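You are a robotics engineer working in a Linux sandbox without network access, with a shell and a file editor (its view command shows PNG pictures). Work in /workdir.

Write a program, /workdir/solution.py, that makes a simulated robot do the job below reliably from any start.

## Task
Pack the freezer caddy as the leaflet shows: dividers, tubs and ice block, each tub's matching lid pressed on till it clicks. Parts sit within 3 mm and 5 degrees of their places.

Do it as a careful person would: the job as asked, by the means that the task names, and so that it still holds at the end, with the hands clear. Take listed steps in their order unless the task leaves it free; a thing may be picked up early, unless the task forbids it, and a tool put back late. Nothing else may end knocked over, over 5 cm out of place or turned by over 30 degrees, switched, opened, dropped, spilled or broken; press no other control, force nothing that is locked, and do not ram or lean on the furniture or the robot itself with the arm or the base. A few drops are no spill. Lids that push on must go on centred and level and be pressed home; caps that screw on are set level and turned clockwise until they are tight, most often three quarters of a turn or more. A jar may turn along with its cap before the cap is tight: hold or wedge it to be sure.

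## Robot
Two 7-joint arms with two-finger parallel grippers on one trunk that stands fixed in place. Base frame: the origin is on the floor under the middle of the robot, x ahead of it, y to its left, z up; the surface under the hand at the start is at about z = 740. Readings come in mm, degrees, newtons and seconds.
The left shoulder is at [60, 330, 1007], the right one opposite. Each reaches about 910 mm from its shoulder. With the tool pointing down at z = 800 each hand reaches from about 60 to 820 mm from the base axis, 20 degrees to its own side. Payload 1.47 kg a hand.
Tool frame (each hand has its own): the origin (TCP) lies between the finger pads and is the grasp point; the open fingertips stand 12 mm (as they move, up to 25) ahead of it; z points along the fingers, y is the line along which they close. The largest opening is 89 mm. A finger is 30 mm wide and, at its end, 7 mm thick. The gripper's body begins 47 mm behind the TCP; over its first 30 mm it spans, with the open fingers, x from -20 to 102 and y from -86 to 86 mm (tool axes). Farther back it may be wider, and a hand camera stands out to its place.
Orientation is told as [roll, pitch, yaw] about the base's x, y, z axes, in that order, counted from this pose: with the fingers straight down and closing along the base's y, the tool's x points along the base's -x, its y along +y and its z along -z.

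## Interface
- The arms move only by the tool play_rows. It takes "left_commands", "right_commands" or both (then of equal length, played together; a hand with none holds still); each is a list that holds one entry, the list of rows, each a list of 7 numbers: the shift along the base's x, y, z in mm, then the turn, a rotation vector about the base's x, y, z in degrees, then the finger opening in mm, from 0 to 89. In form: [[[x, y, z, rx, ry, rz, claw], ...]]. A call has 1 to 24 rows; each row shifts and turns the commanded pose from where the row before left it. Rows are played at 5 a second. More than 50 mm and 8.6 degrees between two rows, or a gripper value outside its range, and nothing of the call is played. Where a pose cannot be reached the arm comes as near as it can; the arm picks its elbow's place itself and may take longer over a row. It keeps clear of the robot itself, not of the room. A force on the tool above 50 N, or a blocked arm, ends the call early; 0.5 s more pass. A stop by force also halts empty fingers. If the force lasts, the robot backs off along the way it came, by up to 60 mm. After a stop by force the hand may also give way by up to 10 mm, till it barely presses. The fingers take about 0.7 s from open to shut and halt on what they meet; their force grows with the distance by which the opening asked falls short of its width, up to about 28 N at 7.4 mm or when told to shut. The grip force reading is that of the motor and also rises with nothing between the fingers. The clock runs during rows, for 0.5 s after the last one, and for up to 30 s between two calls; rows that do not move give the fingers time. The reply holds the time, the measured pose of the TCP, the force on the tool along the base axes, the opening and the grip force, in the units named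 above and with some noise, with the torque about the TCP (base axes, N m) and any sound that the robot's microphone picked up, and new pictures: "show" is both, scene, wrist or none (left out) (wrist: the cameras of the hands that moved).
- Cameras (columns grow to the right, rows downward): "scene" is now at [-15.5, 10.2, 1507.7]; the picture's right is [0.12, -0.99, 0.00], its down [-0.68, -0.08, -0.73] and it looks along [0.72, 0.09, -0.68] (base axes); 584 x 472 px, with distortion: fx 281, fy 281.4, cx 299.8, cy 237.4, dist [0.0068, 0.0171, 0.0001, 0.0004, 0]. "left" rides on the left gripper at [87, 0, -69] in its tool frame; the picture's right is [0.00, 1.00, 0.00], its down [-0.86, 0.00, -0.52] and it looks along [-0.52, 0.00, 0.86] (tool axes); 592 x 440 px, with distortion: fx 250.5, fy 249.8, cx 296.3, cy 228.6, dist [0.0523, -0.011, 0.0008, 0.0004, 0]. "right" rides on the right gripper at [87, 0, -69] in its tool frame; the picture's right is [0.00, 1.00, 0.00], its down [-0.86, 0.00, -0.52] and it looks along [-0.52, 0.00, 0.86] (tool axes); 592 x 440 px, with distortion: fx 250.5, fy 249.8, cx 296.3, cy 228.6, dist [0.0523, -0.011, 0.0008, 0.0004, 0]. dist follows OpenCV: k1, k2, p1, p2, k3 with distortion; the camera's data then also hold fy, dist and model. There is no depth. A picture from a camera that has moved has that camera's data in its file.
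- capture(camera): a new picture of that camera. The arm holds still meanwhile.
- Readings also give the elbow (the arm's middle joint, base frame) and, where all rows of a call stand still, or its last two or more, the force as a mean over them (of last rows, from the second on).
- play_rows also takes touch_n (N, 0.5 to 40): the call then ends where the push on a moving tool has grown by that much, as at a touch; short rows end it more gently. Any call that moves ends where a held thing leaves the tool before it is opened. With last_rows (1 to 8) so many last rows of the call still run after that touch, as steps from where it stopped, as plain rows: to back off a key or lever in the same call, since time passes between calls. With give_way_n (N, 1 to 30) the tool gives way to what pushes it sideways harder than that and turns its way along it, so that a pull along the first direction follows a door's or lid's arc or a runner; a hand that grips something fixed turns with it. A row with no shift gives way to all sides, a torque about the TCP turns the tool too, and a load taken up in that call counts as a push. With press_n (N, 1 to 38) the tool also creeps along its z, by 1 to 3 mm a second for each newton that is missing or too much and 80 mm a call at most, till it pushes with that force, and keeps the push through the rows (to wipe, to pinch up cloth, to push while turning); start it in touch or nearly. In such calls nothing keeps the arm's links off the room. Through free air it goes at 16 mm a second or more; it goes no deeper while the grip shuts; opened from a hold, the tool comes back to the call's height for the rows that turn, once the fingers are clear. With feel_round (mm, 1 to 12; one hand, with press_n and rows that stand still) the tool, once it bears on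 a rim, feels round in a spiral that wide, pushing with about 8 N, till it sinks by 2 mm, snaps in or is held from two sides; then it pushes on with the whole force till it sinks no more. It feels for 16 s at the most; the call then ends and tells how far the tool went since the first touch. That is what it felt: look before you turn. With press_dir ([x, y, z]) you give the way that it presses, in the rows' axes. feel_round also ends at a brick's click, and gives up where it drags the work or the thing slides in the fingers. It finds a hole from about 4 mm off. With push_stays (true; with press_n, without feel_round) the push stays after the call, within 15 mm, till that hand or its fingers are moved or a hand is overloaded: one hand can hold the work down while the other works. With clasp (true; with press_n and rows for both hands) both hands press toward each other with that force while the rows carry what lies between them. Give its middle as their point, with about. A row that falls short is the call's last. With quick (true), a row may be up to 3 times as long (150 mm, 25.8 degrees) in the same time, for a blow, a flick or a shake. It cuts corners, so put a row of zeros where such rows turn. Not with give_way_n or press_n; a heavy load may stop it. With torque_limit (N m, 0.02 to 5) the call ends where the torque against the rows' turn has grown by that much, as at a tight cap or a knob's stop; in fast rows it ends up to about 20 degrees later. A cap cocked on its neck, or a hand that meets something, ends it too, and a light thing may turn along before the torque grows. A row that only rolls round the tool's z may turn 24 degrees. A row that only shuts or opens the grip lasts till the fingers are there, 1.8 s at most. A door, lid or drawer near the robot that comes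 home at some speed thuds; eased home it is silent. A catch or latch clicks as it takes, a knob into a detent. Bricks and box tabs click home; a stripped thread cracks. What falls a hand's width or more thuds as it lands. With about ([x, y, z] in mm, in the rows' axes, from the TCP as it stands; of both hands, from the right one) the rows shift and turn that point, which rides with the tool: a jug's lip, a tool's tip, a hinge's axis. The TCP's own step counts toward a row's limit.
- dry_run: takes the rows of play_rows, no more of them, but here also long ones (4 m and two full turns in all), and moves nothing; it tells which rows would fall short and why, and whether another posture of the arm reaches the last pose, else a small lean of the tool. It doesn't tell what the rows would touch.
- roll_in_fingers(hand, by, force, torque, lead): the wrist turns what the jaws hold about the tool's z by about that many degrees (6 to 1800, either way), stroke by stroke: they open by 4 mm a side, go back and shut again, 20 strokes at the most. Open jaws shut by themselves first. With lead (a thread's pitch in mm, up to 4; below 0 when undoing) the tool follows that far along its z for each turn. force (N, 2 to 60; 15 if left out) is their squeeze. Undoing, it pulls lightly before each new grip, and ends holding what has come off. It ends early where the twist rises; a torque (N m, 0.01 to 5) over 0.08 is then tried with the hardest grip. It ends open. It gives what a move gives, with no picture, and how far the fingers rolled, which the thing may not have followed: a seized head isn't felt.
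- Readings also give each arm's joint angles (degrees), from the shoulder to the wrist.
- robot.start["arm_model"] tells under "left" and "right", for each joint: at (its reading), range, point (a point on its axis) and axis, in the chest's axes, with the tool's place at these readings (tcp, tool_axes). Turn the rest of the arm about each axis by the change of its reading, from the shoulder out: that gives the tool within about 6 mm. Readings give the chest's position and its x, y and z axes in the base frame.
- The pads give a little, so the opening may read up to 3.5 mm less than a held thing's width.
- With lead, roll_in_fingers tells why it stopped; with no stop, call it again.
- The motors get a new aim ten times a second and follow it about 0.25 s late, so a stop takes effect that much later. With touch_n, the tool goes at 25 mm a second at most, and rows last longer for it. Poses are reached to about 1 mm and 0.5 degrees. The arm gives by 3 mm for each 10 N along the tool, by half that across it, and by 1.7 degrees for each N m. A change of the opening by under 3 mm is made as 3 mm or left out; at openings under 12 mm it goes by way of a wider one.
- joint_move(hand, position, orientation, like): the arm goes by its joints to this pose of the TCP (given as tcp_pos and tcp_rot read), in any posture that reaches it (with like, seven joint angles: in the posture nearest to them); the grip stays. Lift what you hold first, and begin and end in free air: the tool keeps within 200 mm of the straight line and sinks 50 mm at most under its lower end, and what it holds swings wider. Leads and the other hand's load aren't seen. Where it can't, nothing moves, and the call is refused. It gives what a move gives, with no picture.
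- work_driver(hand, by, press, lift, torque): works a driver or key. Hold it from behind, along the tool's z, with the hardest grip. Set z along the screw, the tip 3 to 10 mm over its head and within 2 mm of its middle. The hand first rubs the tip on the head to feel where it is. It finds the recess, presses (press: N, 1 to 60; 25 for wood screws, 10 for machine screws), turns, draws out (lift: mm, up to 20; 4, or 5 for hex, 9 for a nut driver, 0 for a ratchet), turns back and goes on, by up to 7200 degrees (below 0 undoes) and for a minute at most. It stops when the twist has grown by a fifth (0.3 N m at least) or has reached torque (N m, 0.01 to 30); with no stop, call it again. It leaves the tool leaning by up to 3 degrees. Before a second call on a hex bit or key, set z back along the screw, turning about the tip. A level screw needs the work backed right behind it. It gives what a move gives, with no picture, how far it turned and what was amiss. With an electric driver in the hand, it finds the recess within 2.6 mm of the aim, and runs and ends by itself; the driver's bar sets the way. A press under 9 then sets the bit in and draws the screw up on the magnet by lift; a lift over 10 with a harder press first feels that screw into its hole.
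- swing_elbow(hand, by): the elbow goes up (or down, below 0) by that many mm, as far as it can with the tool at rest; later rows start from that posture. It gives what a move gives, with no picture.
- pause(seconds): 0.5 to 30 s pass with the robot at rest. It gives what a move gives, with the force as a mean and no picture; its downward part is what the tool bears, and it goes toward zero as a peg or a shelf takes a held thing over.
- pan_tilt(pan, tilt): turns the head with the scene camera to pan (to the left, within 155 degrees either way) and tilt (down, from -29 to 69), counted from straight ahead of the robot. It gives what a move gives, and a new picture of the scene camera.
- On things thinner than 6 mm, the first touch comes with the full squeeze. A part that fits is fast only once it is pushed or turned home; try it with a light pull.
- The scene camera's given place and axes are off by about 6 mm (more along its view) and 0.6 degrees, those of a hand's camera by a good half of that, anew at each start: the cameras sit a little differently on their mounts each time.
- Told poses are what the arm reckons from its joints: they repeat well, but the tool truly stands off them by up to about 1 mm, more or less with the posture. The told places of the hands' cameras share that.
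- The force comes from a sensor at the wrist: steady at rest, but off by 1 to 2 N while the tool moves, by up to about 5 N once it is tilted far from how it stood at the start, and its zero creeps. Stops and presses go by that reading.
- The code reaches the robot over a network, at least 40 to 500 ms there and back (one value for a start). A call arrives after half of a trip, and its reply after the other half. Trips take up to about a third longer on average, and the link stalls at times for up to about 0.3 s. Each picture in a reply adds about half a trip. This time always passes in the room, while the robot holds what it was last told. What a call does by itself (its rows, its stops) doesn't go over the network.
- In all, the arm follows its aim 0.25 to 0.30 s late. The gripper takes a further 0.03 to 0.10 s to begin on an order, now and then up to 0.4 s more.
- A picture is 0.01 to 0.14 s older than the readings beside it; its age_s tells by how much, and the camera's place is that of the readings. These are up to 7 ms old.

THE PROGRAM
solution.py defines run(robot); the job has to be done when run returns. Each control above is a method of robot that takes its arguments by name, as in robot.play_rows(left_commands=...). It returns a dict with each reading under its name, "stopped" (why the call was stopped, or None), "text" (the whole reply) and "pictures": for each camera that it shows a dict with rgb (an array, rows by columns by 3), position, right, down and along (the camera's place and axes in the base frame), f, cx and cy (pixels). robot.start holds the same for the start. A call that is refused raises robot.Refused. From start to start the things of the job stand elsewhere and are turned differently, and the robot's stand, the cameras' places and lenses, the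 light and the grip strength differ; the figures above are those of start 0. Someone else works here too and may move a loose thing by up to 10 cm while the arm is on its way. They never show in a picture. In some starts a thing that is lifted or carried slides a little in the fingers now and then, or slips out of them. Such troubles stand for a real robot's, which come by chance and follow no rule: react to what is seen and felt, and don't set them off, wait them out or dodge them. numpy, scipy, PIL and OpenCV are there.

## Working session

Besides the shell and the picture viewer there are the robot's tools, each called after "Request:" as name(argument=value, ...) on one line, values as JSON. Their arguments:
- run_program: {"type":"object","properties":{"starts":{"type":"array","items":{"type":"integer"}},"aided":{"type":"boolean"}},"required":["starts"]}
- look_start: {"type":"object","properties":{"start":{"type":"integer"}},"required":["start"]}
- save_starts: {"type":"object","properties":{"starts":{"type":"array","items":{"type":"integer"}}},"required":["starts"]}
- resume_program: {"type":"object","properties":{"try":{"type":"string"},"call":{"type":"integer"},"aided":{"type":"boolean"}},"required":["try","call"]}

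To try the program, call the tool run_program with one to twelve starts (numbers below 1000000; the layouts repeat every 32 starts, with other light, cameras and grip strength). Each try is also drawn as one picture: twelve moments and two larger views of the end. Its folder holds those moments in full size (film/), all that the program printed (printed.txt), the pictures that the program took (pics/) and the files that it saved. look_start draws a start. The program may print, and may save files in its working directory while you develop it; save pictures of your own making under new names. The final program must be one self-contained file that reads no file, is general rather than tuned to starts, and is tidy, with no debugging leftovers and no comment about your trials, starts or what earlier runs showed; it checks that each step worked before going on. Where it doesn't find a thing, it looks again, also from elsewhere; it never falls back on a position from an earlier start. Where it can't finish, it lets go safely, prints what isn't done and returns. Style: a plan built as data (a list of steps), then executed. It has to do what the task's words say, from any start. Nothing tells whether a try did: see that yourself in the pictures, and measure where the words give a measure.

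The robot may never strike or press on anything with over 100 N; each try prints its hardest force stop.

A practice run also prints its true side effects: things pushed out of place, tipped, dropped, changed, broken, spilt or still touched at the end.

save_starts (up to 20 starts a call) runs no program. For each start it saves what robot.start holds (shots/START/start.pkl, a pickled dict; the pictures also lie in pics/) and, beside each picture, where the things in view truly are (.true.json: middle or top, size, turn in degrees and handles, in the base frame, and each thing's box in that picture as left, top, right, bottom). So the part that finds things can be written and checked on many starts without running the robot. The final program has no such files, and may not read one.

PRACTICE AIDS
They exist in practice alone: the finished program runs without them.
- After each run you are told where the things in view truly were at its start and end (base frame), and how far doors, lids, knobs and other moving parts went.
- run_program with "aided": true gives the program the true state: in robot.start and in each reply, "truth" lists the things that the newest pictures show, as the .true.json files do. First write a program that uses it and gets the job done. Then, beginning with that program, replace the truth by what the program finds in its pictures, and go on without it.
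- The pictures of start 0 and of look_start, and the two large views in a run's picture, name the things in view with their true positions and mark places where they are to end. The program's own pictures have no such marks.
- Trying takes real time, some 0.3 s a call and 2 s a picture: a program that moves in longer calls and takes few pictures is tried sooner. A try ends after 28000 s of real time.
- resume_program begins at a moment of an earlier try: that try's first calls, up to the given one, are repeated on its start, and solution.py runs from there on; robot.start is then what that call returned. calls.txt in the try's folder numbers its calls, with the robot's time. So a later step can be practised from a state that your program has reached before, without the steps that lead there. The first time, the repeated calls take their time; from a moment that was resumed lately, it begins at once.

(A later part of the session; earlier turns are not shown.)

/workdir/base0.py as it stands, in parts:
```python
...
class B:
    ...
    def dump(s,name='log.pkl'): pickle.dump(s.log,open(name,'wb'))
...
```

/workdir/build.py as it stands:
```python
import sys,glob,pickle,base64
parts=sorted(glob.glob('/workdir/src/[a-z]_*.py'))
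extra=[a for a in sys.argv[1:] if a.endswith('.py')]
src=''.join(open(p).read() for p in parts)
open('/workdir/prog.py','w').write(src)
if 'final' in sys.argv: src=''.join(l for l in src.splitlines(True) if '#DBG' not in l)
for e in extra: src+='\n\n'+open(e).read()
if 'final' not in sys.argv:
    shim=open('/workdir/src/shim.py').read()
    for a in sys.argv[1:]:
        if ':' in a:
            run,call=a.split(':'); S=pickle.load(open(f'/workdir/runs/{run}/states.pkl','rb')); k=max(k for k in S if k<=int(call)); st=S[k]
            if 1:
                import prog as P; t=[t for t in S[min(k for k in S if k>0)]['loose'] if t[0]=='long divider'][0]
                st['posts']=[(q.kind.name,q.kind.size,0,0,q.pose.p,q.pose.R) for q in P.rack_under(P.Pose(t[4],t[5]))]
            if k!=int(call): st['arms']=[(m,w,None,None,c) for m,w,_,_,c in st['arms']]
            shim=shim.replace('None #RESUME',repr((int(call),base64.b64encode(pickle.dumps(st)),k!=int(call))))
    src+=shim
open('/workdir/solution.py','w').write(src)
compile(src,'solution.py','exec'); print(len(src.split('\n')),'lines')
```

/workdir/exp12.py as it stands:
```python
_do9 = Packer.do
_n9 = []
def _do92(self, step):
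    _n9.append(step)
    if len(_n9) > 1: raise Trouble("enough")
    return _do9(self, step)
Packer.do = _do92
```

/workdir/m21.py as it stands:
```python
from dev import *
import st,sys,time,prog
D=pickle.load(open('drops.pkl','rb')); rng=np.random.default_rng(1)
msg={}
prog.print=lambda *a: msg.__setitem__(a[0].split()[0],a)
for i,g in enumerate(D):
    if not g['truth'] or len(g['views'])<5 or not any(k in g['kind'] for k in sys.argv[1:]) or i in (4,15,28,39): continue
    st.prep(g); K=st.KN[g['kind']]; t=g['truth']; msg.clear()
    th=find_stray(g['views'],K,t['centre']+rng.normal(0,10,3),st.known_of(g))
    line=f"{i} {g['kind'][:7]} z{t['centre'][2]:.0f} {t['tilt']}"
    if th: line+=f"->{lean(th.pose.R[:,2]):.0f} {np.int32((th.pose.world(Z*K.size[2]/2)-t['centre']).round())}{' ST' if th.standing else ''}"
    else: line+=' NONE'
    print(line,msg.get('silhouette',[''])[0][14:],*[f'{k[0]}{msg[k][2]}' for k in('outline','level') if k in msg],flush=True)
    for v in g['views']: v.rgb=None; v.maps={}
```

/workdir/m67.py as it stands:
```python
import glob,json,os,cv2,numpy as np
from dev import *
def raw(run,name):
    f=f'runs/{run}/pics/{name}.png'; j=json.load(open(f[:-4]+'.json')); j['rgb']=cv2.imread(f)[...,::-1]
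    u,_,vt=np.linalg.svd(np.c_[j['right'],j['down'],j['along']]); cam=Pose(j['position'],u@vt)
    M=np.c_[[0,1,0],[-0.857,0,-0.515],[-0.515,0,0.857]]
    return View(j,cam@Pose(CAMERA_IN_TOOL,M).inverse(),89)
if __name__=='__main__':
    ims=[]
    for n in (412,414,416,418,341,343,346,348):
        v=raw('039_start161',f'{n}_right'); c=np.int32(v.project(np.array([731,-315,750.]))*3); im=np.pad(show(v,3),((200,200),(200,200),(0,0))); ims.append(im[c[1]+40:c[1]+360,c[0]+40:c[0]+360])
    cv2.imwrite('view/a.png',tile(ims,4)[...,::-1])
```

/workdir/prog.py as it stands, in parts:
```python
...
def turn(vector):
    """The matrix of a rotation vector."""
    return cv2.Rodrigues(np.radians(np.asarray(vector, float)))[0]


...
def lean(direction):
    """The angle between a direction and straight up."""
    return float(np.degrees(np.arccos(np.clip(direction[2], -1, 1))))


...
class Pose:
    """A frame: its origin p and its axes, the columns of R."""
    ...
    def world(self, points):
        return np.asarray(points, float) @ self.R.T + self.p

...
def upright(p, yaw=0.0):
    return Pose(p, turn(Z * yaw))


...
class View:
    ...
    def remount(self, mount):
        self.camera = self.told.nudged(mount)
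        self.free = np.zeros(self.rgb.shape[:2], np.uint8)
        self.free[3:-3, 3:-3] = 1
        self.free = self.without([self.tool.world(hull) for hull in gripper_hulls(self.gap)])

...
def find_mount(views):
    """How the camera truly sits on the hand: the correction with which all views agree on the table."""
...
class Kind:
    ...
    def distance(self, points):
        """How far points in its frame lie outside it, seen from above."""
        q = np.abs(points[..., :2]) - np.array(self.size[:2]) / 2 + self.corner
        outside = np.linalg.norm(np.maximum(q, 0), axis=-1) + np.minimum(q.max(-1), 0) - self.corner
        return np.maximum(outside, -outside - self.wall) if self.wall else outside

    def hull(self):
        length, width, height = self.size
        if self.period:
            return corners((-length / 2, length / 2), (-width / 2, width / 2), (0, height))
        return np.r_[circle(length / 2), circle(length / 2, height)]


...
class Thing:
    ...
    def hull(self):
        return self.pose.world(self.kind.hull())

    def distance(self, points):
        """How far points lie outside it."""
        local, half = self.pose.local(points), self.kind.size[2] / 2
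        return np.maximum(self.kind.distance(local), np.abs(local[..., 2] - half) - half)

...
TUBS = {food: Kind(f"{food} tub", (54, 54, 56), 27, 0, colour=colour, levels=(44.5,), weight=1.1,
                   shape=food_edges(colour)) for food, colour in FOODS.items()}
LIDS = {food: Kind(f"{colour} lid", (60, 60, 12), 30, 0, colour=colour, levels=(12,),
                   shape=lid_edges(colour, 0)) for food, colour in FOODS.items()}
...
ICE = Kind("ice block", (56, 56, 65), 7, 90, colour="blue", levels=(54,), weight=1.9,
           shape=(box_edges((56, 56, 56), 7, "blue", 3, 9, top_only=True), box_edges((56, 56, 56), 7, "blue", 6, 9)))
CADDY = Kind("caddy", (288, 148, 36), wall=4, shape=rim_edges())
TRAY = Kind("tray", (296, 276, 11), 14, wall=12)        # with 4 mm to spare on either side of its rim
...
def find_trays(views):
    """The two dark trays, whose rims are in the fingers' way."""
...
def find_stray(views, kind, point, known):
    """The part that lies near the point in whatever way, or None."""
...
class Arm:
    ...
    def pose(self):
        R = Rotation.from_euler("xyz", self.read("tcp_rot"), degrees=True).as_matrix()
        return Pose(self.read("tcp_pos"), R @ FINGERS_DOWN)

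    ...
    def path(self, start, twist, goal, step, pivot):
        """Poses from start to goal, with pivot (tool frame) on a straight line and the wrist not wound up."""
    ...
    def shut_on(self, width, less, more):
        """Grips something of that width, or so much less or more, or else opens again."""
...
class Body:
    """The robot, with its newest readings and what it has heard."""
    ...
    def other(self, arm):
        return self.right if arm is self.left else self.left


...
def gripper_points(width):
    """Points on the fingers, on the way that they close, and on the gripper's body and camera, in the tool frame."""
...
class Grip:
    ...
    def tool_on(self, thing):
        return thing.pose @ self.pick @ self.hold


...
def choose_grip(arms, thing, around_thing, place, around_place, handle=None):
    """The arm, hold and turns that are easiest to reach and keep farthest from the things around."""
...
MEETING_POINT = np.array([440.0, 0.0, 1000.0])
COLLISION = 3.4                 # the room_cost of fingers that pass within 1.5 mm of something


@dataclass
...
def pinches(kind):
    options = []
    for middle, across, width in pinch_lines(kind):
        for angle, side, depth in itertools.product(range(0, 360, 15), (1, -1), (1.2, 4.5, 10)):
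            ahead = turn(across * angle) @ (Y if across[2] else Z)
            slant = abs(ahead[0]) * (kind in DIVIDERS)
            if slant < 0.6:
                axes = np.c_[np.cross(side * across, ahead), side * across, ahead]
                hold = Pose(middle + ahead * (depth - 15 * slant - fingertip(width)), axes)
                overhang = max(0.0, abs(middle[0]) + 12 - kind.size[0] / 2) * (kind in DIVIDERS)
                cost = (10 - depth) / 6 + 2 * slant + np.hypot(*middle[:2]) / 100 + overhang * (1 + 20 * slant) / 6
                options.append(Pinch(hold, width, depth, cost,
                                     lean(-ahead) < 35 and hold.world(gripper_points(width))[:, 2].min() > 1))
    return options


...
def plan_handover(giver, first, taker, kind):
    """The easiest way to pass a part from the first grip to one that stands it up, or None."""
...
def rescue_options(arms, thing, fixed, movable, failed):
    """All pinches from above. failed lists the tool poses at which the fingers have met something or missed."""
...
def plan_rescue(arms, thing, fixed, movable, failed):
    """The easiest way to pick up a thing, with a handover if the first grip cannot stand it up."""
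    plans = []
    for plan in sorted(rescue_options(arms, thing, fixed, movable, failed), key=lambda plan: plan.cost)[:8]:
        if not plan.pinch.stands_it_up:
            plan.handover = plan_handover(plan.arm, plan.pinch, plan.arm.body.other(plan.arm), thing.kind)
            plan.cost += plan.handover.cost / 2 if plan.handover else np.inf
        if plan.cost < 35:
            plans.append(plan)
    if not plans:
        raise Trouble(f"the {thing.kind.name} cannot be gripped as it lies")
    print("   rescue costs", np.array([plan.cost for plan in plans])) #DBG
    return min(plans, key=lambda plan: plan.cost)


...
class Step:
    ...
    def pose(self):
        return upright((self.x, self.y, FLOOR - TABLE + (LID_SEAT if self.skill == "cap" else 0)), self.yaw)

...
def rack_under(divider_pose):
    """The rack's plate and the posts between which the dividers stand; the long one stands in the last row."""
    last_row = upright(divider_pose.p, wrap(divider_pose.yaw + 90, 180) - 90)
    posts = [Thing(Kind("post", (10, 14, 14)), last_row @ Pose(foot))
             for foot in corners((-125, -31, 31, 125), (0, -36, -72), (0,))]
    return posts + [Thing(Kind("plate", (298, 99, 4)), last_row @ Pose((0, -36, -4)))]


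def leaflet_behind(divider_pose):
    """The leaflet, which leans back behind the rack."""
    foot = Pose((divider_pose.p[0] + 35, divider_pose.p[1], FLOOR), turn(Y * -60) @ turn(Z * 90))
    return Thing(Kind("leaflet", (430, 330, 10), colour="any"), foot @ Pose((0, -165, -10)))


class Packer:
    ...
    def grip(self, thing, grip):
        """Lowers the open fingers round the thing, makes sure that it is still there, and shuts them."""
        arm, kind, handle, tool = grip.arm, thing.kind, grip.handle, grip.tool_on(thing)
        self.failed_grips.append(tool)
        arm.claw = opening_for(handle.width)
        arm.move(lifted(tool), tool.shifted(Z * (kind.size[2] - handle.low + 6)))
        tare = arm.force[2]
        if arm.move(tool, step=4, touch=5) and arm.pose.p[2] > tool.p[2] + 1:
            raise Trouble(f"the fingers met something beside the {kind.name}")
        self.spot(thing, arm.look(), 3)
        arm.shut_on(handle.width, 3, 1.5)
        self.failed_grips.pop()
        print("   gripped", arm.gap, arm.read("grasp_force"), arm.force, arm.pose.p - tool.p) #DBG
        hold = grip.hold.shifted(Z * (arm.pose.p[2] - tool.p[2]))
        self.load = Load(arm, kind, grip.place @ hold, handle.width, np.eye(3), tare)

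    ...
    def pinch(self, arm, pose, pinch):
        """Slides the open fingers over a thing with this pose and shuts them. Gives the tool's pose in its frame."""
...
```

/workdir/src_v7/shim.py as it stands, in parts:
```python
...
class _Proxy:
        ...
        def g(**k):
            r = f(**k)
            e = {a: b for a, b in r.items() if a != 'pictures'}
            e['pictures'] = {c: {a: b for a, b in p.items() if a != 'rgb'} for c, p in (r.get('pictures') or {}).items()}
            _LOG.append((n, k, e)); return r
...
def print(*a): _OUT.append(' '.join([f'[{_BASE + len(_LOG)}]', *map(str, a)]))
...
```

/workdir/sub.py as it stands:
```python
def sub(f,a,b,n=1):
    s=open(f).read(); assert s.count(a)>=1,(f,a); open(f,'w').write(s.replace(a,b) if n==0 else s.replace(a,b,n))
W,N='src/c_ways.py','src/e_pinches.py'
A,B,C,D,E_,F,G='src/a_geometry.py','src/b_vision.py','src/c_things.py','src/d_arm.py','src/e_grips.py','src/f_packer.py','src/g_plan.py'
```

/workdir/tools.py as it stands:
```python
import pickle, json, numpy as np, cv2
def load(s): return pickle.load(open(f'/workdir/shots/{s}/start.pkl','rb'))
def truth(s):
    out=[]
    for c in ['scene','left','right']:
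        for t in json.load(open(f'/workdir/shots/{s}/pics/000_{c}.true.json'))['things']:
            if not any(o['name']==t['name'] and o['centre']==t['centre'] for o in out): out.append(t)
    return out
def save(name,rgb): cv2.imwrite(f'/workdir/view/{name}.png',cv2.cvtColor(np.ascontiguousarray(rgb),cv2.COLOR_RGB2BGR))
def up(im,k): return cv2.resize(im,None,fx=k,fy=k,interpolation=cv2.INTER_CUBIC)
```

View /workdir/view/a.png

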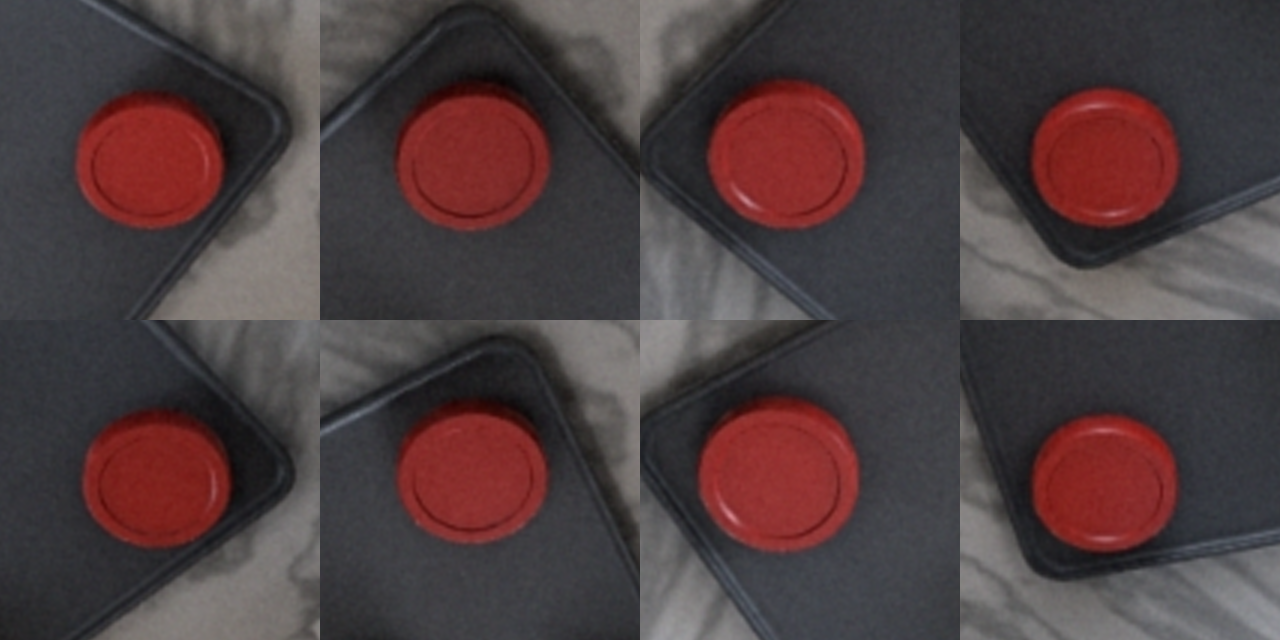

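```bash
cd /workdir && python3 build.py >/dev/null && cat > m68.py <<'E'
from m67 import *
import pickle
run='039_start161'
names=[os.path.basename(f)[:-4] for f in sorted(glob.glob(f'runs/{run}/pics/*.png'))]
cal={}
for side in ('left','right'):
    vs=[raw(run,n) for n in names if side in n and n[:3]!='000'][:11] if 0 else [raw(run,n) for n in [n for n in names if side in n and n[:3]!='000'][:11]]
    m=find_mount(vs); px=np.concatenate([v.rgb[v.free>0][::20] for v in vs]); g=px[(np.ptp(px,axis=1)<0.3*px.max(1))&(px.max(1)>80)]
    cal[side]=m,np.median(g/g.mean(1,keepdims=True),0)
def V(n,gap=89):
    v=raw(run,n); m,w=cal[n.split('_')[1]]; v.rgb=v.rgb/np.float32(w); v.gap=gap; v.remount(m); return v
trays=find_trays([V(f'{n}_left',10) for n in (388,390,392,394)]+[V(f'{n}_right',10) for n in (397,399,402,405)])
K=LIDS['tomato']
t=find_stray([V(f'{n}_right') for n in (412,414,416,418)],K,np.array([731,-315,750.]),trays)
print(t.pose.p,lean(t.pose.R[:,2]),t.standing)
pickle.dump((t.pose,[x.pose for x in trays]),open('/tmp/m68.pkl','wb'))
E
python3 m68.py; grep -n "class \|def " exp12.py m21.py | head; grep -ln "plan_rescue" m*.py | tail -3
```

```text
   tray [ 630.   -396.65  740.  ] 0.0 49
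   tray [666.   273.35 740.  ] 0.0 47
   sighting red lid [ 731. -315.  754.] 0.79
   sighting red lid [ 699. -247.  854.] 0.10
   sighting red lid [ 703. -383.  854.] 0.09
   silhouette 0.99 0.58 [ 732.29 -315.71  749.5 ] 178
   outline [-0.4   0.11  0.62  0.86 -0.07  0.  ] 0.95 251 4
   marks [ 8.  -2.2]
   level [ 731.89 -315.65  744.1 ] 0.95 251
[ 731.89 -315.65  744.  ] 0.0 True
exp12.py:3:def _do92(self, step):
m20.py
```

```bash
cd /workdir && cat > m69.py <<'E'
from dev import *
import pickle
class R: start=pickle.load(open('shots/1/start.pkl','rb'))
body=Body(R); arms=(body.left,body.right)
pose,trays=pickle.load(open('/tmp/m68.pkl','rb')); trays=[Thing(TRAY,p) for p in trays]
K=LIDS['tomato']; t=Thing(K,pose)
g=choose_grip(arms,Thing(K,upright((713,-336,744))),trays,upright((594,65,792)),[]); failed=[g.tool_on(Thing(K,upright((713,-336,744))))]
print('resisted',t.distance(failed[0].world(Z*20)))
for p in sorted(rescue_options(arms,t,trays,[],failed),key=lambda p:p.cost)[:14]:
    h=None if p.pinch.stands_it_up else plan_handover(p.arm,p.pinch,body.other(p.arm),K)
    print(p.arm.side,'%.1f'%p.cost,p.pinch.depth,p.pinch.stands_it_up,'%.0f'%lean(-p.pinch.hold.R[:,2]),p.cramped,h and round(h.cost,1))
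print([ (p.depth,round(lean(-p.hold.R[:,2])),p.hold.world(gripper_points(60))[:,2].min().round(2)) for p in pinches(K) if lean(-p.hold.R[:,2])<20][:20])
E
python3 m69.py
```

```text
resisted -2.229210960752958
right 3.7 4.5 True 0 False None
right 4.3 1.2 True 0 False None
right 5.9 1.2 False 15 False None
right 6.0 1.2 False 15 False None
right 6.6 1.2 False 15 False None
right 7.1 1.2 False 15 False None
right 7.1 1.2 False 15 False None
right 8.0 1.2 False 15 False None
right 8.2 1.2 False 15 False None
right 8.5 4.5 False 15 False None
right 9.2 1.2 False 30 False None
right 9.5 1.2 False 15 False None
right 9.6 1.2 False 30 False None
right 10.1 1.2 False 30 False None
[(1.2, 15, np.float64(0.96)), (4.5, 15, np.float64(-2.23)), (10, 15, np.float64(-7.54)), (1.2, 15, np.float64(0.96)), (4.5, 15, np.float64(-2.23)), (10, 15, np.float64(-7.54)), (1.2, 0, np.float64(4.8)), (4.5, 0, np.float64(1.5)), (10, 0, np.float64(-4.0)), (1.2, 0, np.float64(4.8)), (4.5, 0, np.float64(1.5)), (10, 0, np.float64(-4.0)), (1.2, 15, np.float64(0.96)), (4.5, 15, np.float64(-2.23)), (10, 15, np.float64(-7.54)), (1.2, 15, np.float64(0.96)), (4.5, 15, np.float64(-2.23)), (10, 15, np.float64(-7.54)), (1.2, 15, np.float64(0.96)), (4.5, 15, np.float64(-2.23))]
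```

```bash
cd /workdir && python3 - <<'E'
from sub import *
sub(N,'''    for plan in sorted(rescue_options(arms, thing, fixed, movable, failed), key=lambda plan: plan.cost)[:8]:
        if not plan.pinch.stands_it_up:
            plan.handover = plan_handover(plan.arm, plan.pinch, plan.arm.body.other(plan.arm), thing.kind)
            plan.cost += plan.handover.cost / 2 if plan.handover else np.inf
        if plan.cost < 35:
            plans.append(plan)
''','''    for plan in sorted(rescue_options(arms, thing, fixed, movable, failed), key=lambda plan: plan.cost):
        if len(plans) == 8 or plan.cost > min([TOO_HARD] + [other.cost for other in plans]):
            break
        if not plan.pinch.stands_it_up:
            plan.handover = plan_handover(plan.arm, plan.pinch, plan.arm.body.other(plan.arm), thing.kind)
            plan.cost += plan.handover.cost / 2 if plan.handover else np.inf
        if plan.cost < TOO_HARD:
            plans.append(plan)
''')
sub(N,'''within 1.5 mm of something
''','''within 1.5 mm of something
TOO_HARD = 35.0                 # the cost from which a grip is not worth trying
''')
sub(N,"[:, 2].min() > 1))","[:, 2].min() > 0.5))")
sub(F,'''        arm.shut_on(handle.width, 3, 1.5)
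        self.failed_grips.pop()
''','''        arm.shut_on(handle.width, 3, 1.5)
        self.failed_grips.clear()
''')
E
python3 build.py && cat > m70.py <<'E'
# rescue planning over many synthetic stray poses: how often is there no plan, and how long does it take
from dev import *
import pickle,time,sys
P.print=lambda *a:None
class R: start=pickle.load(open('shots/1/start.pkl','rb'))
body=Body(R); arms=(body.left,body.right)
trays=[Thing(TRAY,upright((630,-396,740),0)),Thing(TRAY,upright((666,273,740),0))]
long_=upright((791,-43,744),-91); caddy=Thing(CADDY,upright((569,-43,740),-84))
fixed=trays+[caddy,leaflet_behind(long_)]+rack_under(long_)
rng=np.random.default_rng(0)
def lay(kind,way,x,y):
    Rr=turn(Z*rng.uniform(0,360))@turn(way); h=kind.hull()@Rr.T; return Thing(kind,Pose(np.array([x,y,744])-[*h.mean(0)[:2],h[:,2].min()],Rr))
cases={'lid up':(LIDS['tomato'],0*X,trays[0]),'lid down':(LIDS['tomato'],180*X,trays[0]),'tub up':(TUBS['tomato'],0*X,trays[1]),'tub side':(TUBS['tomato'],90*X,trays[1]),'tub down':(TUBS['tomato'],180*X,trays[1]),'ice side':(ICE,90*X,trays[1]),'ice up':(ICE,0*X,trays[1])}
for name,(kind,way,tray) in cases.items():
    out=[];t0=time.time()
    for dx,dy in ((102,92),(102,-92),(-102,92),(-102,-92),(102,0),(0,0)):
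        t=lay(kind,way,tray.pose.p[0]+dx,tray.pose.p[1]+dy)
        try: p=plan_rescue(arms,t,fixed,[],[]); out.append('%.0f%s%s'%(p.cost,'h'*bool(p.handover),'c'*int(p.cramped)))
        except Trouble: out.append('NONE')
    print(name,out,'%.1f s each'%((time.time()-t0)/6))
E
python3 m70.py
```

```text
1987 lines
lid up ['14c', '15c', '5', '15c', '1', '1'] 0.5 s each
lid down ['19hc', '20hc', '10h', '20hc', '6h', '6h'] 2.5 s each
tub up ['0', '0', '0', '0', '0', '0'] 0.9 s each
tub side ['3h', '4h', '3h', '3h', '3h', '3h'] 7.5 s each
tub down ['4h', '4h', '4h', '4h', '4h', '4h'] 6.0 s each
ice side ['3h', '4h', '3h', '3h', '4h', '3h'] 4.1 s each
ice up ['0', '0', '0', '0', '0', '0'] 0.4 s each
```

```bash
cd /workdir; cat hook.py exp11.py; cat build.py | head -30
```

```text
# practice hook: lets go of the part somewhere on its way
_DROP = {"at": None}
_play = Arm.play
def _play2(self, poses, **options):
    at = _DROP["at"]
    if at is None or self.read("grasp_force") < 12 or self.gap < 2 or flat_distance(poses[-1].p, self.aim.p) < 40:
        return _play(self, poses, **options)
    _DROP["at"] = None
    k = int(at * (len(poses) - 1)); poses = poses[:k + 4][:24]; wide = min(89.0, self.gap + 10)
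    rows = [[*(b.p - a.p).tolist(), *turn_vector(b.R @ a.R.T).tolist(), float(self.claw if i < k else wide)]
            for i, (a, b) in enumerate(zip([self.aim] + poses, poses))]
    self.body.call("play_rows", **{f"{self.side}_commands": [rows]})
    self.aim, self.claw = self.pose, wide
    print("DROPPED", self.side, "at %.2f" % at, self.pose.p)
    return f"stopped in row 1 ({self.side} hand): the held thing left the tool"
Arm.play = _play2
# practice: drops of tubs, lids and the ice block
ATTEMPTS = 4
_take = Packer.take
_armed = set()
def _take2(self, step):
    arm = _take(self, step)
    rng = np.random.default_rng(int(abs(self.caddy.pose.p[0] * 1e4)) + PLAN.index(step))
    first = step not in _armed
    _armed.add(step)
    if first and rng.random() < {"slot": 0, "cap": 0.3, "stand": 0.6 if step.kind is ICE else 0.22}[step.skill]:
        if rng.random() < 0.35:
            arm.set_claw(min(89.0, arm.gap + 10))
            print("DROPPED", arm.side, "after the lift", arm.pose.p)
            raise Trouble("dropped")
        _DROP["at"] = rng.uniform(0.1, 0.95)
    return arm
Packer.take = _take2
_put = Packer.put_down
def _put2(self):
    _DROP["at"] = None
    return _put(self)
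Packer.put_down = _put2
import sys,glob,pickle,base64
parts=sorted(glob.glob('/workdir/src/[a-z]_*.py'))
extra=[a for a in sys.argv[1:] if a.endswith('.py')]
src=''.join(open(p).read() for p in parts)
open('/workdir/prog.py','w').write(src)
if 'final' in sys.argv: src=''.join(l for l in src.splitlines(True) if '#DBG' not in l)
for e in extra: src+='\n\n'+open(e).read()
if 'final' not in sys.argv:
    shim=open('/workdir/src/shim.py').read()
    for a in sys.argv[1:]:
        if ':' in a:
            run,call=a.split(':'); S=pickle.load(open(f'/workdir/runs/{run}/states.pkl','rb')); k=max(k for k in S if k<=int(call)); st=S[k]
            if 1:
                import prog as P; t=[t for t in S[min(k for k in S if k>0)]['loose'] if t[0]=='long divider'][0]
                st['posts']=[(q.kind.name,q.kind.size,0,0,q.pose.p,q.pose.R) for q in P.rack_under(P.Pose(t[4],t[5]))]
            if k!=int(call): st['arms']=[(m,w,None,None,c) for m,w,_,_,c in st['arms']]
            shim=shim.replace('None #RESUME',repr((int(call),base64.b64encode(pickle.dumps(st)),k!=int(call))))
    src+=shim
open('/workdir/solution.py','w').write(src)
compile(src,'solution.py','exec'); print(len(src.split('\n')),'lines')
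```

```bash
cd /workdir && python3 build.py hook.py exp11.py
```

```text
2029 lines
```

Request:
run_program(starts=[170,171,172,173,174,175,176,177,178,179], aided=true)

```text
start 170: the program ran to its end; ended at 1493 s after 827 calls; force stops 0; side effects: none; picture: runs/040_start170/film.png
truly, at the start (base frame, mm): freezer caddy middle [519.0, 154.0, 758.0], turned -88.0 degrees; long divider middle [735.0, 133.0, 762.0], turned -92.0 degrees; short divider middle [666.0, 214.0, 762.0], turned -92.0 degrees; short divider middle [659.0, 58.0, 762.0], turned -92.0 degrees; short divider middle [695.0, 57.0, 762.0], turned -92.0 degrees; frozen tomato tub middle [610.0, 462.0, 772.0], turned -90.0 degrees; frozen tomato tub middle [501.0, 562.0, 772.0], turned -125.0 degrees; frozen tomato tub middle [703.0, 371.0, 772.0], turned -90.0 degrees; frozen broth tub middle [517.0, 462.0, 772.0], turned -90.0 degrees; frozen spinach tub middle [610.0, 371.0, 772.0], turned -90.0 degrees; frozen spinach tub middle [687.0, 464.0, 772.0], turned 8.0 degrees; frozen broth tub middle [648.0, 553.0, 772.0], turned 111.0 degrees; ice block middle [517.0, 371.0, 776.0], turned -90.0 degrees; tub lid middle [580.0, -276.0, 750.0], turned -82.0 degrees; tub lid middle [592.0, -87.0, 750.0], turned -87.0 degrees; tub lid middle [681.0, -87.0, 750.0], turned -43.0 degrees
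truly, at the end (base frame, mm): freezer caddy middle [492.0, 153.0, 758.0], turned -89.0 degrees; long divider middle [492.0, 153.0, 762.0], turned -89.0 degrees; short divider middle [494.0, 83.0, 762.0], turned 1.0 degrees; short divider middle [490.0, 223.0, 762.0], turned 2.0 degrees; short divider middle [492.0, 153.0, 762.0], turned 1.0 degrees; frozen tomato tub middle [526.0, 260.0, 772.0], turned -132.0 degrees; frozen tomato tub middle [528.0, 190.0, 772.0], turned 106.0 degrees; frozen tomato tub middle [529.0, 119.0, 772.0], turned -56.0 degrees; frozen broth tub middle [457.0, 116.0, 772.0], turned -137.0 degrees; frozen spinach tub middle [454.0, 257.0, 772.0], turned -136.0 degrees; frozen spinach tub middle [456.0, 187.0, 772.0], turned -36.0 degrees; frozen broth tub middle [531.0, 48.0, 772.0], turned -27.0 degrees; ice block middle [460.0, 46.0, 776.0], turned -89.0 degrees; tub lid middle [528.0, 190.0, 798.0], turned -51.0 degrees; tub lid middle [526.0, 260.0, 798.0], turned -60.0 degrees; tub lid middle [529.0, 119.0, 798.0], turned -55.0 degrees
7 troubles; [827] The caddy is packed.

start 171: the program ran to its end; ended at 1262 s after 717 calls; force stops 0; side effects: none; picture: runs/040_start171/film.png
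truly, at the start (base frame, mm): freezer caddy middle [524.0, 111.0, 758.0], turned 175.0 degrees; long divider middle [794.0, 40.0, 762.0], turned -89.0 degrees; short divider middle [720.0, 116.0, 762.0], turned -89.0 degrees; short divider middle [724.0, -40.0, 762.0], turned -89.0 degrees; short divider middle [760.0, -39.0, 762.0], turned -89.0 degrees; frozen tomato tub middle [658.0, 354.0, 772.0], turned -91.0 degrees; frozen tomato tub middle [567.0, 447.0, 772.0], turned -91.0 degrees; frozen tomato tub middle [758.0, 290.0, 772.0], turned -40.0 degrees; frozen broth tub middle [565.0, 356.0, 772.0], turned -91.0 degrees; frozen spinach tub middle [651.0, 283.0, 772.0], turned -93.0 degrees; frozen spinach tub middle [762.0, 379.0, 772.0], turned 36.0 degrees; frozen broth tub middle [659.0, 445.0, 772.0], turned -91.0 degrees; ice block middle [563.0, 265.0, 776.0], turned -91.0 degrees; tub lid middle [547.0, -367.0, 750.0], turned -87.0 degrees; tub lid middle [631.0, -180.0, 750.0], turned -87.0 degrees; tub lid middle [717.0, -226.0, 750.0], turned 14.0 degrees
truly, at the end (base frame, mm): freezer caddy middle [526.0, 111.0, 758.0], turned 176.0 degrees; long divider middle [526.0, 111.0, 762.0], turned -4.0 degrees; short divider middle [456.0, 116.0, 762.0], turned -94.0 degrees; short divider middle [526.0, 111.0, 762.0], turned -94.0 degrees; short divider middle [596.0, 105.0, 762.0], turned -94.0 degrees; frozen tomato tub middle [564.0, 144.0, 772.0], turned -163.0 degrees; frozen tomato tub middle [494.0, 150.0, 772.0], turned -136.0 degrees; frozen tomato tub middle [425.0, 155.0, 772.0], turned -79.0 degrees; frozen broth tub middle [559.0, 73.0, 772.0], turned -141.0 degrees; frozen spinach tub middle [418.0, 84.0, 772.0], turned -47.0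 degrees; frozen spinach tub middle [489.0, 77.0, 772.0], turned -8.0 degrees; frozen broth tub middle [633.0, 139.0, 772.0], turned -136.0 degrees; ice block middle [630.0, 67.0, 776.0], turned -94.0 degrees; tub lid middle [564.0, 144.0, 798.0], turned -112.0 degrees; tub lid middle [425.0, 155.0, 798.0], turned -9.0 degrees; tub lid middle [494.0, 150.0, 799.0], turned 40.0 degrees
5 troubles; [717] The caddy is packed.

start 172: the program ran to its end; ended at 1944 s after 1002 calls; force stops 0; side effects: none; picture: runs/040_start172/film.png
truly, at the start (base frame, mm): freezer caddy middle [529.0, -62.0, 758.0], turned 155.0 degrees; long divider middle [796.0, -50.0, 762.0], turned -90.0 degrees; short divider middle [724.0, 28.0, 762.0], turned -90.0 degrees; short divider middle [724.0, -128.0, 762.0], turned -90.0 degrees; short divider middle [760.0, -128.0, 762.0], turned -90.0 degrees; frozen tomato tub middle [653.0, 268.0, 772.0], turned -91.0 degrees; frozen tomato tub middle [555.0, 371.0, 772.0], turned -105.0 degrees; frozen tomato tub middle [740.0, 220.0, 772.0], turned 154.0 degrees; frozen broth tub middle [560.0, 270.0, 772.0], turned -91.0 degrees; frozen spinach tub middle [651.0, 177.0, 772.0], turned -91.0 degrees; frozen spinach tub middle [757.0, 313.0, 772.0], turned -49.0 degrees; frozen broth tub middle [655.0, 359.0, 772.0], turned -91.0 degrees; ice block middle [548.0, 189.0, 776.0], turned -3.0 degrees; tub lid middle [570.0, -456.0, 750.0], turned -90.0 degrees; tub lid middle [747.0, -267.0, 750.0], turned -132.0 degrees; tub lid middle [757.0, -367.0, 750.0], turned -90.0 degrees
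truly, at the end (base frame, mm): freezer caddy middle [514.0, 7.0, 758.0], turned 156.0 degrees; long divider middle [514.0, 8.0, 762.0], turned 156.0 degrees; short divider middle [514.0, 8.0, 762.0], turned -114.0 degrees; short divider middle [451.0, 36.0, 762.0], turned -114.0 degrees; short divider middle [578.0, -21.0, 762.0], turned -114.0 degrees; frozen tomato tub middle [497.0, 55.0, 772.0], turned -155.0 degrees; frozen tomato tub middle [562.0, 26.0, 772.0], turned -12.0 degrees; frozen tomato tub middle [432.0, 83.0, 772.0], turned 95.0 degrees; frozen broth tub middle [625.0, -3.0, 772.0], turned -140.0 degrees; frozen spinach tub middle [404.0, 17.0, 772.0], turned -58.0 degrees; frozen spinach tub middle [468.0, -12.0, 772.0], turned -109.0 degrees; frozen broth tub middle [532.0, -40.0, 772.0], turned 114.0 degrees; ice block middle [598.0, -69.0, 776.0], turned -24.0 degrees; tub lid middle [562.0, 26.0, 798.0], turned -145.0 degrees; tub lid middle [497.0, 55.0, 798.0], turned 159.0 degrees; tub lid middle [432.0, 83.0, 798.0], turned -64.0 degrees
7 troubles; [1002] The caddy is packed.

start 173: the program ran to its end; ended at 1307 s after 690 calls; force stops 0; side effects: none; picture: runs/040_start173/film.png
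truly, at the start (base frame, mm): freezer caddy middle [560.0, 170.0, 758.0], turned -98.0 degrees; long divider middle [796.0, 150.0, 762.0], turned -90.0 degrees; short divider middle [724.0, 228.0, 762.0], turned -90.0 degrees; short divider middle [724.0, 72.0, 762.0], turned -90.0 degrees; short divider middle [760.0, 72.0, 762.0], turned -90.0 degrees; frozen tomato tub middle [654.0, 499.0, 772.0], turned -88.0 degrees; frozen tomato tub middle [558.0, 586.0, 772.0], turned -88.0 degrees; frozen tomato tub middle [696.0, 411.0, 772.0], turned -70.0 degrees; frozen broth tub middle [561.0, 495.0, 772.0], turned -88.0 degrees; frozen spinach tub middle [743.0, 506.0, 772.0], turned -27.0 degrees; frozen spinach tub middle [743.0, 594.0, 772.0], turned -88.0 degrees; frozen broth tub middle [651.0, 590.0, 772.0], turned -88.0 degrees; ice block middle [593.0, 420.0, 776.0], turned 66.0 degrees; tub lid middle [532.0, -235.0, 750.0], turned 37.0 degrees; tub lid middle [724.0, -74.0, 750.0], turned 11.0 degrees; tub lid middle [727.0, -155.0, 750.0], turned -91.0 degrees
truly, at the end (base frame, mm): freezer caddy middle [562.0, 170.0, 758.0], turned -98.0 degrees; long divider middle [563.0, 170.0, 762.0], turned -98.0 degrees; short divider middle [573.0, 239.0, 762.0], turned -8.0 degrees; short divider middle [562.0, 170.0, 762.0], turned -8.0 degrees; short divider middle [552.0, 100.0, 762.0], turned -8.0 degrees; frozen tomato tub middle [614.0, 269.0, 772.0], turned -142.0 degrees; frozen tomato tub middle [593.0, 129.0, 772.0], turned 124.0 degrees; frozen tomato tub middle [604.0, 199.0, 772.0], turned -119.0 degrees; frozen broth tub middle [521.0, 141.0, 772.0], turned -143.0 degrees; frozen spinach tub middle [542.0, 279.0, 772.0], turned -91.0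 degrees; frozen spinach tub middle [533.0, 209.0, 772.0], turned -159.0 degrees; frozen broth tub middle [582.0, 59.0, 772.0], turned 124.0 degrees; ice block middle [513.0, 69.0, 776.0], turned -9.0 degrees; tub lid middle [593.0, 129.0, 798.0], turned 79.0 degrees; tub lid middle [614.0, 269.0, 798.0], turned 93.0 degrees; tub lid middle [604.0, 199.0, 799.0], turned -59.0 degrees
4 troubles; [690] The caddy is packed.

start 174: the program ran to its end; ended at 1553 s after 751 calls; force stops 0; side effects: none; picture: runs/040_start174/film.png
truly, at the start (base frame, mm): freezer caddy middle [479.0, 111.0, 758.0], turned 169.0 degrees; long divider middle [746.0, 100.0, 762.0], turned -90.0 degrees; short divider middle [674.0, 178.0, 762.0], turned -90.0 degrees; short divider middle [674.0, 22.0, 762.0], turned -90.0 degrees; short divider middle [710.0, 22.0, 762.0], turned -90.0 degrees; frozen tomato tub middle [686.0, 423.0, 772.0], turned 153.0 degrees; frozen tomato tub middle [530.0, 533.0, 772.0], turned -153.0 degrees; frozen tomato tub middle [710.0, 333.0, 772.0], turned -91.0 degrees; frozen broth tub middle [521.0, 436.0, 772.0], turned 15.0 degrees; frozen spinach tub middle [618.0, 335.0, 772.0], turned -91.0 degrees; frozen spinach tub middle [715.0, 515.0, 772.0], turned -91.0 degrees; frozen broth tub middle [612.0, 522.0, 772.0], turned -12.0 degrees; ice block middle [525.0, 337.0, 776.0], turned -91.0 degrees; tub lid middle [517.0, -330.0, 750.0], turned -85.0 degrees; tub lid middle [595.0, -141.0, 750.0], turned -85.0 degrees; tub lid middle [689.0, -139.0, 750.0], turned 81.0 degrees
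truly, at the end (base frame, mm): freezer caddy middle [480.0, 111.0, 758.0], turned 169.0 degrees; long divider middle [480.0, 111.0, 762.0], turned -11.0 degrees; short divider middle [481.0, 111.0, 762.0], turned -101.0 degrees; short divider middle [412.0, 124.0, 762.0], turned -101.0 degrees; short divider middle [549.0, 98.0, 762.0], turned -101.0 degrees; frozen tomato tub middle [455.0, 152.0, 772.0], turned 107.0 degrees; frozen tomato tub middle [522.0, 139.0, 772.0], turned 137.0 degrees; frozen tomato tub middle [384.0, 166.0, 772.0], turned -143.0 degrees; frozen broth tub middle [508.0, 69.0, 772.0], turned -49.0 degrees; frozen spinach tub middle [439.0, 81.0, 772.0], turned -141.0 degrees; frozen spinach tub middle [371.0, 96.0, 772.0], turned -75.0 degrees; frozen broth tub middle [591.0, 126.0, 772.0], turned -74.0 degrees; ice block middle [579.0, 55.0, 776.0], turned -101.0 degrees; tub lid middle [522.0, 139.0, 798.0], turned -88.0 degrees; tub lid middle [384.0, 166.0, 798.0], turned -51.0 degrees; tub lid middle [455.0, 152.0, 798.0], turned 145.0 degrees
5 troubles; [751] The caddy is packed.

start 175: the program ran to its end; ended at 1358 s after 641 calls; force stops 0; side effects: none; picture: runs/040_start175/film.png
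truly, at the start (base frame, mm): freezer caddy middle [563.0, -15.0, 758.0], turned -101.0 degrees; long divider middle [796.0, 0.0, 762.0], turned -90.0 degrees; short divider middle [724.0, 78.0, 762.0], turned -90.0 degrees; short divider middle [724.0, -78.0, 762.0], turned -90.0 degrees; short divider middle [760.0, -78.0, 762.0], turned -90.0 degrees; frozen tomato tub middle [660.0, 312.0, 772.0], turned -90.0 degrees; frozen tomato tub middle [550.0, 382.0, 772.0], turned 173.0 degrees; frozen tomato tub middle [747.0, 293.0, 772.0], turned -82.0 degrees; frozen broth tub middle [567.0, 312.0, 772.0], turned -90.0 degrees; frozen spinach tub middle [660.0, 221.0, 772.0], turned -90.0 degrees; frozen spinach tub middle [770.0, 382.0, 772.0], turned 28.0 degrees; frozen broth tub middle [660.0, 403.0, 772.0], turned -90.0 degrees; ice block middle [555.0, 231.0, 776.0], turned 108.0 degrees; tub lid middle [535.0, -415.0, 750.0], turned 66.0 degrees; tub lid middle [646.0, -251.0, 750.0], turned -95.0 degrees; tub lid middle [737.0, -297.0, 750.0], turned 134.0 degrees
truly, at the end (base frame, mm): freezer caddy middle [566.0, -16.0, 758.0], turned -101.0 degrees; long divider middle [566.0, -16.0, 762.0], turned -101.0 degrees; short divider middle [579.0, 52.0, 762.0], turned -11.0 degrees; short divider middle [566.0, -16.0, 762.0], turned 169.0 degrees; short divider middle [553.0, -85.0, 762.0], turned 169.0 degrees; frozen tomato tub middle [622.0, 81.0, 772.0], turned -130.0 degrees; frozen tomato tub middle [596.0, -56.0, 772.0], turned 78.0 degrees; frozen tomato tub middle [608.0, 11.0, 772.0], turned 152.0 degrees; frozen broth tub middle [525.0, -44.0, 772.0], turned -107.0 degrees; frozen spinach tub middle [551.0, 94.0, 772.0], turned -131.0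 degrees; frozen spinach tub middle [537.0, 23.0, 772.0], turned -16.0 degrees; frozen broth tub middle [582.0, -129.0, 772.0], turned 139.0 degrees; ice block middle [512.0, -115.0, 776.0], turned -11.0 degrees; tub lid middle [596.0, -56.0, 798.0], turned 86.0 degrees; tub lid middle [608.0, 11.0, 798.0], turned -121.0 degrees; tub lid middle [622.0, 81.0, 799.0], turned 163.0 degrees
3 troubles; [641] The caddy is packed.

start 176: the program ran to its end; ended at 1707 s after 908 calls; force stops 0; side effects: none; picture: runs/040_start176/film.png
truly, at the start (base frame, mm): freezer caddy middle [553.0, 2.0, 758.0], turned -87.0 degrees; long divider middle [794.0, -14.0, 762.0], turned -91.0 degrees; short divider middle [723.0, 66.0, 762.0], turned -91.0 degrees; short divider middle [720.0, -90.0, 762.0], turned -91.0 degrees; short divider middle [756.0, -91.0, 762.0], turned -91.0 degrees; frozen tomato tub middle [723.0, 305.0, 772.0], turned -79.0 degrees; frozen tomato tub middle [561.0, 396.0, 772.0], turned -91.0 degrees; frozen tomato tub middle [746.0, 212.0, 772.0], turned -91.0 degrees; frozen broth tub middle [626.0, 313.0, 772.0], turned -4.0 degrees; frozen spinach tub middle [653.0, 213.0, 772.0], turned -91.0 degrees; frozen spinach tub middle [747.0, 394.0, 772.0], turned -91.0 degrees; frozen broth tub middle [661.0, 385.0, 772.0], turned -168.0 degrees; ice block middle [572.0, 234.0, 776.0], turned -84.0 degrees; tub lid middle [539.0, -428.0, 750.0], turned -92.0 degrees; tub lid middle [640.0, -250.0, 750.0], turned -92.0 degrees; tub lid middle [748.0, -289.0, 750.0], turned -127.0 degrees
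truly, at the end (base frame, mm): freezer caddy middle [553.0, 2.0, 758.0], turned -87.0 degrees; long divider middle [553.0, 1.0, 762.0], turned -87.0 degrees; short divider middle [553.0, 2.0, 762.0], turned 3.0 degrees; short divider middle [549.0, 72.0, 762.0], turned -177.0 degrees; short divider middle [556.0, -68.0, 762.0], turned -177.0 degrees; frozen tomato tub middle [587.0, 37.0, 772.0], turned 164.0 degrees; frozen tomato tub middle [591.0, -31.0, 772.0], turned 146.0 degrees; frozen tomato tub middle [584.0, 109.0, 772.0], turned -107.0 degrees; frozen broth tub middle [518.0, -35.0, 772.0], turned -146.0 degrees; frozen spinach tub middle [515.0, 34.0, 772.0], turned -110.0 degrees; frozen spinach tub middle [512.0, 106.0, 772.0], turned -135.0 degrees; frozen broth tub middle [594.0, -103.0, 772.0], turned 76.0 degrees; ice block middle [523.0, -106.0, 776.0], turned -87.0 degrees; tub lid middle [591.0, -31.0, 798.0], turned -85.0 degrees; tub lid middle [587.0, 37.0, 798.0], turned -110.0 degrees; tub lid middle [584.0, 109.0, 798.0], turned -76.0 degrees
6 troubles; [908] The caddy is packed.

start 177: the program ran to its end; ended at 1807 s after 990 calls; force stops 0; side effects: none; picture: runs/040_start177/film.png
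truly, at the start (base frame, mm): freezer caddy middle [522.0, 104.0, 758.0], turned -87.0 degrees; long divider middle [746.0, 100.0, 762.0], turned -90.0 degrees; short divider middle [674.0, 178.0, 762.0], turned -90.0 degrees; short divider middle [674.0, 22.0, 762.0], turned -90.0 degrees; short divider middle [710.0, 22.0, 762.0], turned -90.0 degrees; frozen tomato tub middle [605.0, 408.0, 772.0], turned -89.0 degrees; frozen tomato tub middle [506.0, 507.0, 772.0], turned -165.0 degrees; frozen tomato tub middle [708.0, 383.0, 772.0], turned -104.0 degrees; frozen broth tub middle [513.0, 418.0, 772.0], turned -165.0 degrees; frozen spinach tub middle [606.0, 317.0, 772.0], turned -89.0 degrees; frozen spinach tub middle [712.0, 500.0, 772.0], turned -108.0 degrees; frozen broth tub middle [603.0, 499.0, 772.0], turned -89.0 degrees; ice block middle [513.0, 316.0, 776.0], turned -89.0 degrees; tub lid middle [517.0, -263.0, 750.0], turned -11.0 degrees; tub lid middle [582.0, -157.0, 750.0], turned -80.0 degrees; tub lid middle [602.0, -248.0, 750.0], turned 4.0 degrees
truly, at the end (base frame, mm): freezer caddy middle [523.0, 104.0, 758.0], turned -87.0 degrees; long divider middle [524.0, 103.0, 762.0], turned -87.0 degrees; short divider middle [523.0, 103.0, 762.0], turned 3.0 degrees; short divider middle [520.0, 173.0, 762.0], turned 3.0 degrees; short divider middle [528.0, 33.0, 762.0], turned 3.0 degrees; frozen tomato tub middle [558.0, 141.0, 772.0], turned 143.0 degrees; frozen tomato tub middle [561.0, 71.0, 772.0], turned 63.0 degrees; frozen tomato tub middle [553.0, 211.0, 772.0], turned -133.0 degrees; frozen broth tub middle [490.0, 66.0, 772.0], turned -80.0 degrees; frozen spinach tub middle [482.0, 207.0, 772.0], turned -124.0 degrees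; frozen spinach tub middle [485.0, 137.0, 772.0], turned -155.0 degrees; frozen broth tub middle [567.0, 0.0, 772.0], turned -179.0 degrees; ice block middle [496.0, -5.0, 776.0], turned 94.0 degrees; tub lid middle [561.0, 71.0, 798.0], turned 32.0 degrees; tub lid middle [553.0, 211.0, 798.0], turned -67.0 degrees; tub lid middle [558.0, 140.0, 799.0], turned 47.0 degrees
11 troubles; [990] The caddy is packed.

start 178: the program ran to its end; ended at 1574 s after 882 calls; force stops 0; side effects: none; picture: runs/040_start178/film.png
truly, at the start (base frame, mm): freezer caddy middle [571.0, -9.0, 758.0], turned -101.0 degrees; long divider middle [782.0, -9.0, 762.0], turned -91.0 degrees; short divider middle [712.0, 71.0, 762.0], turned -91.0 degrees; short divider middle [708.0, -85.0, 762.0], turned -91.0 degrees; short divider middle [744.0, -86.0, 762.0], turned -91.0 degrees; frozen tomato tub middle [694.0, 299.0, 772.0], turned 106.0 degrees; frozen tomato tub middle [564.0, 398.0, 772.0], turned -88.0 degrees; frozen tomato tub middle [755.0, 221.0, 772.0], turned -88.0 degrees; frozen broth tub middle [543.0, 311.0, 772.0], turned 108.0 degrees; frozen spinach tub middle [662.0, 219.0, 772.0], turned -88.0 degrees; frozen spinach tub middle [750.0, 403.0, 772.0], turned -88.0 degrees; frozen broth tub middle [655.0, 380.0, 772.0], turned 30.0 degrees; ice block middle [569.0, 216.0, 776.0], turned -88.0 degrees; tub lid middle [529.0, -423.0, 750.0], turned -91.0 degrees; tub lid middle [625.0, -242.0, 750.0], turned -91.0 degrees; tub lid middle [723.0, -238.0, 750.0], turned 103.0 degrees
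truly, at the end (base frame, mm): freezer caddy middle [574.0, -9.0, 758.0], turned -101.0 degrees; long divider middle [574.0, -9.0, 762.0], turned -101.0 degrees; short divider middle [587.0, 60.0, 762.0], turned -11.0 degrees; short divider middle [574.0, -9.0, 762.0], turned 169.0 degrees; short divider middle [561.0, -78.0, 762.0], turned 169.0 degrees; frozen tomato tub middle [616.0, 19.0, 772.0], turned -28.0 degrees; frozen tomato tub middle [604.0, -51.0, 772.0], turned 131.0 degrees; frozen tomato tub middle [630.0, 89.0, 772.0], turned -120.0 degrees; frozen broth tub middle [532.0, -37.0, 772.0], turned 66.0 degrees; frozen spinach tub middle [546.0, 33.0, 772.0], turned 155.0 degrees; frozen spinach tub middle [559.0, 101.0, 772.0], turned -144.0 degrees; frozen broth tub middle [591.0, -120.0, 772.0], turned -99.0 degrees; ice block middle [519.0, -106.0, 776.0], turned 79.0 degrees; tub lid middle [604.0, -50.0, 799.0], turned 29.0 degrees; tub lid middle [630.0, 89.0, 798.0], turned -132.0 degrees; tub lid middle [616.0, 19.0, 798.0], turned 102.0 degrees
8 troubles; [882] The caddy is packed.

start 179: the program ran to its end; ended at 1211 s after 707 calls; force stops 0; side effects: none; picture: runs/040_start179/film.png
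truly, at the start (base frame, mm): freezer caddy middle [523.0, 11.0, 758.0], turned 173.0 degrees; long divider middle [791.0, 4.0, 762.0], turned -92.0 degrees; short divider middle [721.0, 84.0, 762.0], turned -92.0 degrees; short divider middle [716.0, -72.0, 762.0], turned -92.0 degrees; short divider middle [752.0, -73.0, 762.0], turned -92.0 degrees; frozen tomato tub middle [696.0, 346.0, 772.0], turned -120.0 degrees; frozen tomato tub middle [567.0, 429.0, 772.0], turned -92.0 degrees; frozen tomato tub middle [746.0, 240.0, 772.0], turned -92.0 degrees; frozen broth tub middle [579.0, 349.0, 772.0], turned 70.0 degrees; frozen spinach tub middle [653.0, 243.0, 772.0], turned -92.0 degrees; frozen spinach tub middle [753.0, 422.0, 772.0], turned -92.0 degrees; frozen broth tub middle [678.0, 441.0, 772.0], turned -33.0 degrees; ice block middle [576.0, 256.0, 776.0], turned -55.0 degrees; tub lid middle [549.0, -408.0, 750.0], turned -91.0 degrees; tub lid middle [645.0, -228.0, 750.0], turned -91.0 degrees; tub lid middle [755.0, -230.0, 750.0], turned -62.0 degrees
truly, at the end (base frame, mm): freezer caddy middle [525.0, 12.0, 758.0], turned 172.0 degrees; long divider middle [525.0, 12.0, 762.0], turned 172.0 degrees; short divider middle [525.0, 12.0, 762.0], turned -98.0 degrees; short divider middle [456.0, 21.0, 762.0], turned -98.0 degrees; short divider middle [595.0, 2.0, 762.0], turned -98.0 degrees; frozen tomato tub middle [425.0, 61.0, 772.0], turned -169.0 degrees; frozen tomato tub middle [565.0, 43.0, 772.0], turned -143.0 degrees; frozen tomato tub middle [497.0, 52.0, 772.0], turned -119.0 degrees; frozen broth tub middle [556.0, -29.0, 772.0], turned 22.0 degrees; frozen spinach tub middle [486.0, -19.0, 772.0], turned -129.0 degrees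; frozen spinach tub middle [415.0, -11.0, 772.0], turned -167.0 degrees; frozen broth tub middle [634.0, 32.0, 772.0], turned -84.0 degrees; ice block middle [627.0, -38.0, 776.0], turned -98.0 degrees; tub lid middle [497.0, 52.0, 798.0], turned -44.0 degrees; tub lid middle [425.0, 61.0, 798.0], turned -124.0 degrees; tub lid middle [565.0, 43.0, 798.0], turned -69.0 degrees
4 troubles; [707] The caddy is packed.
```

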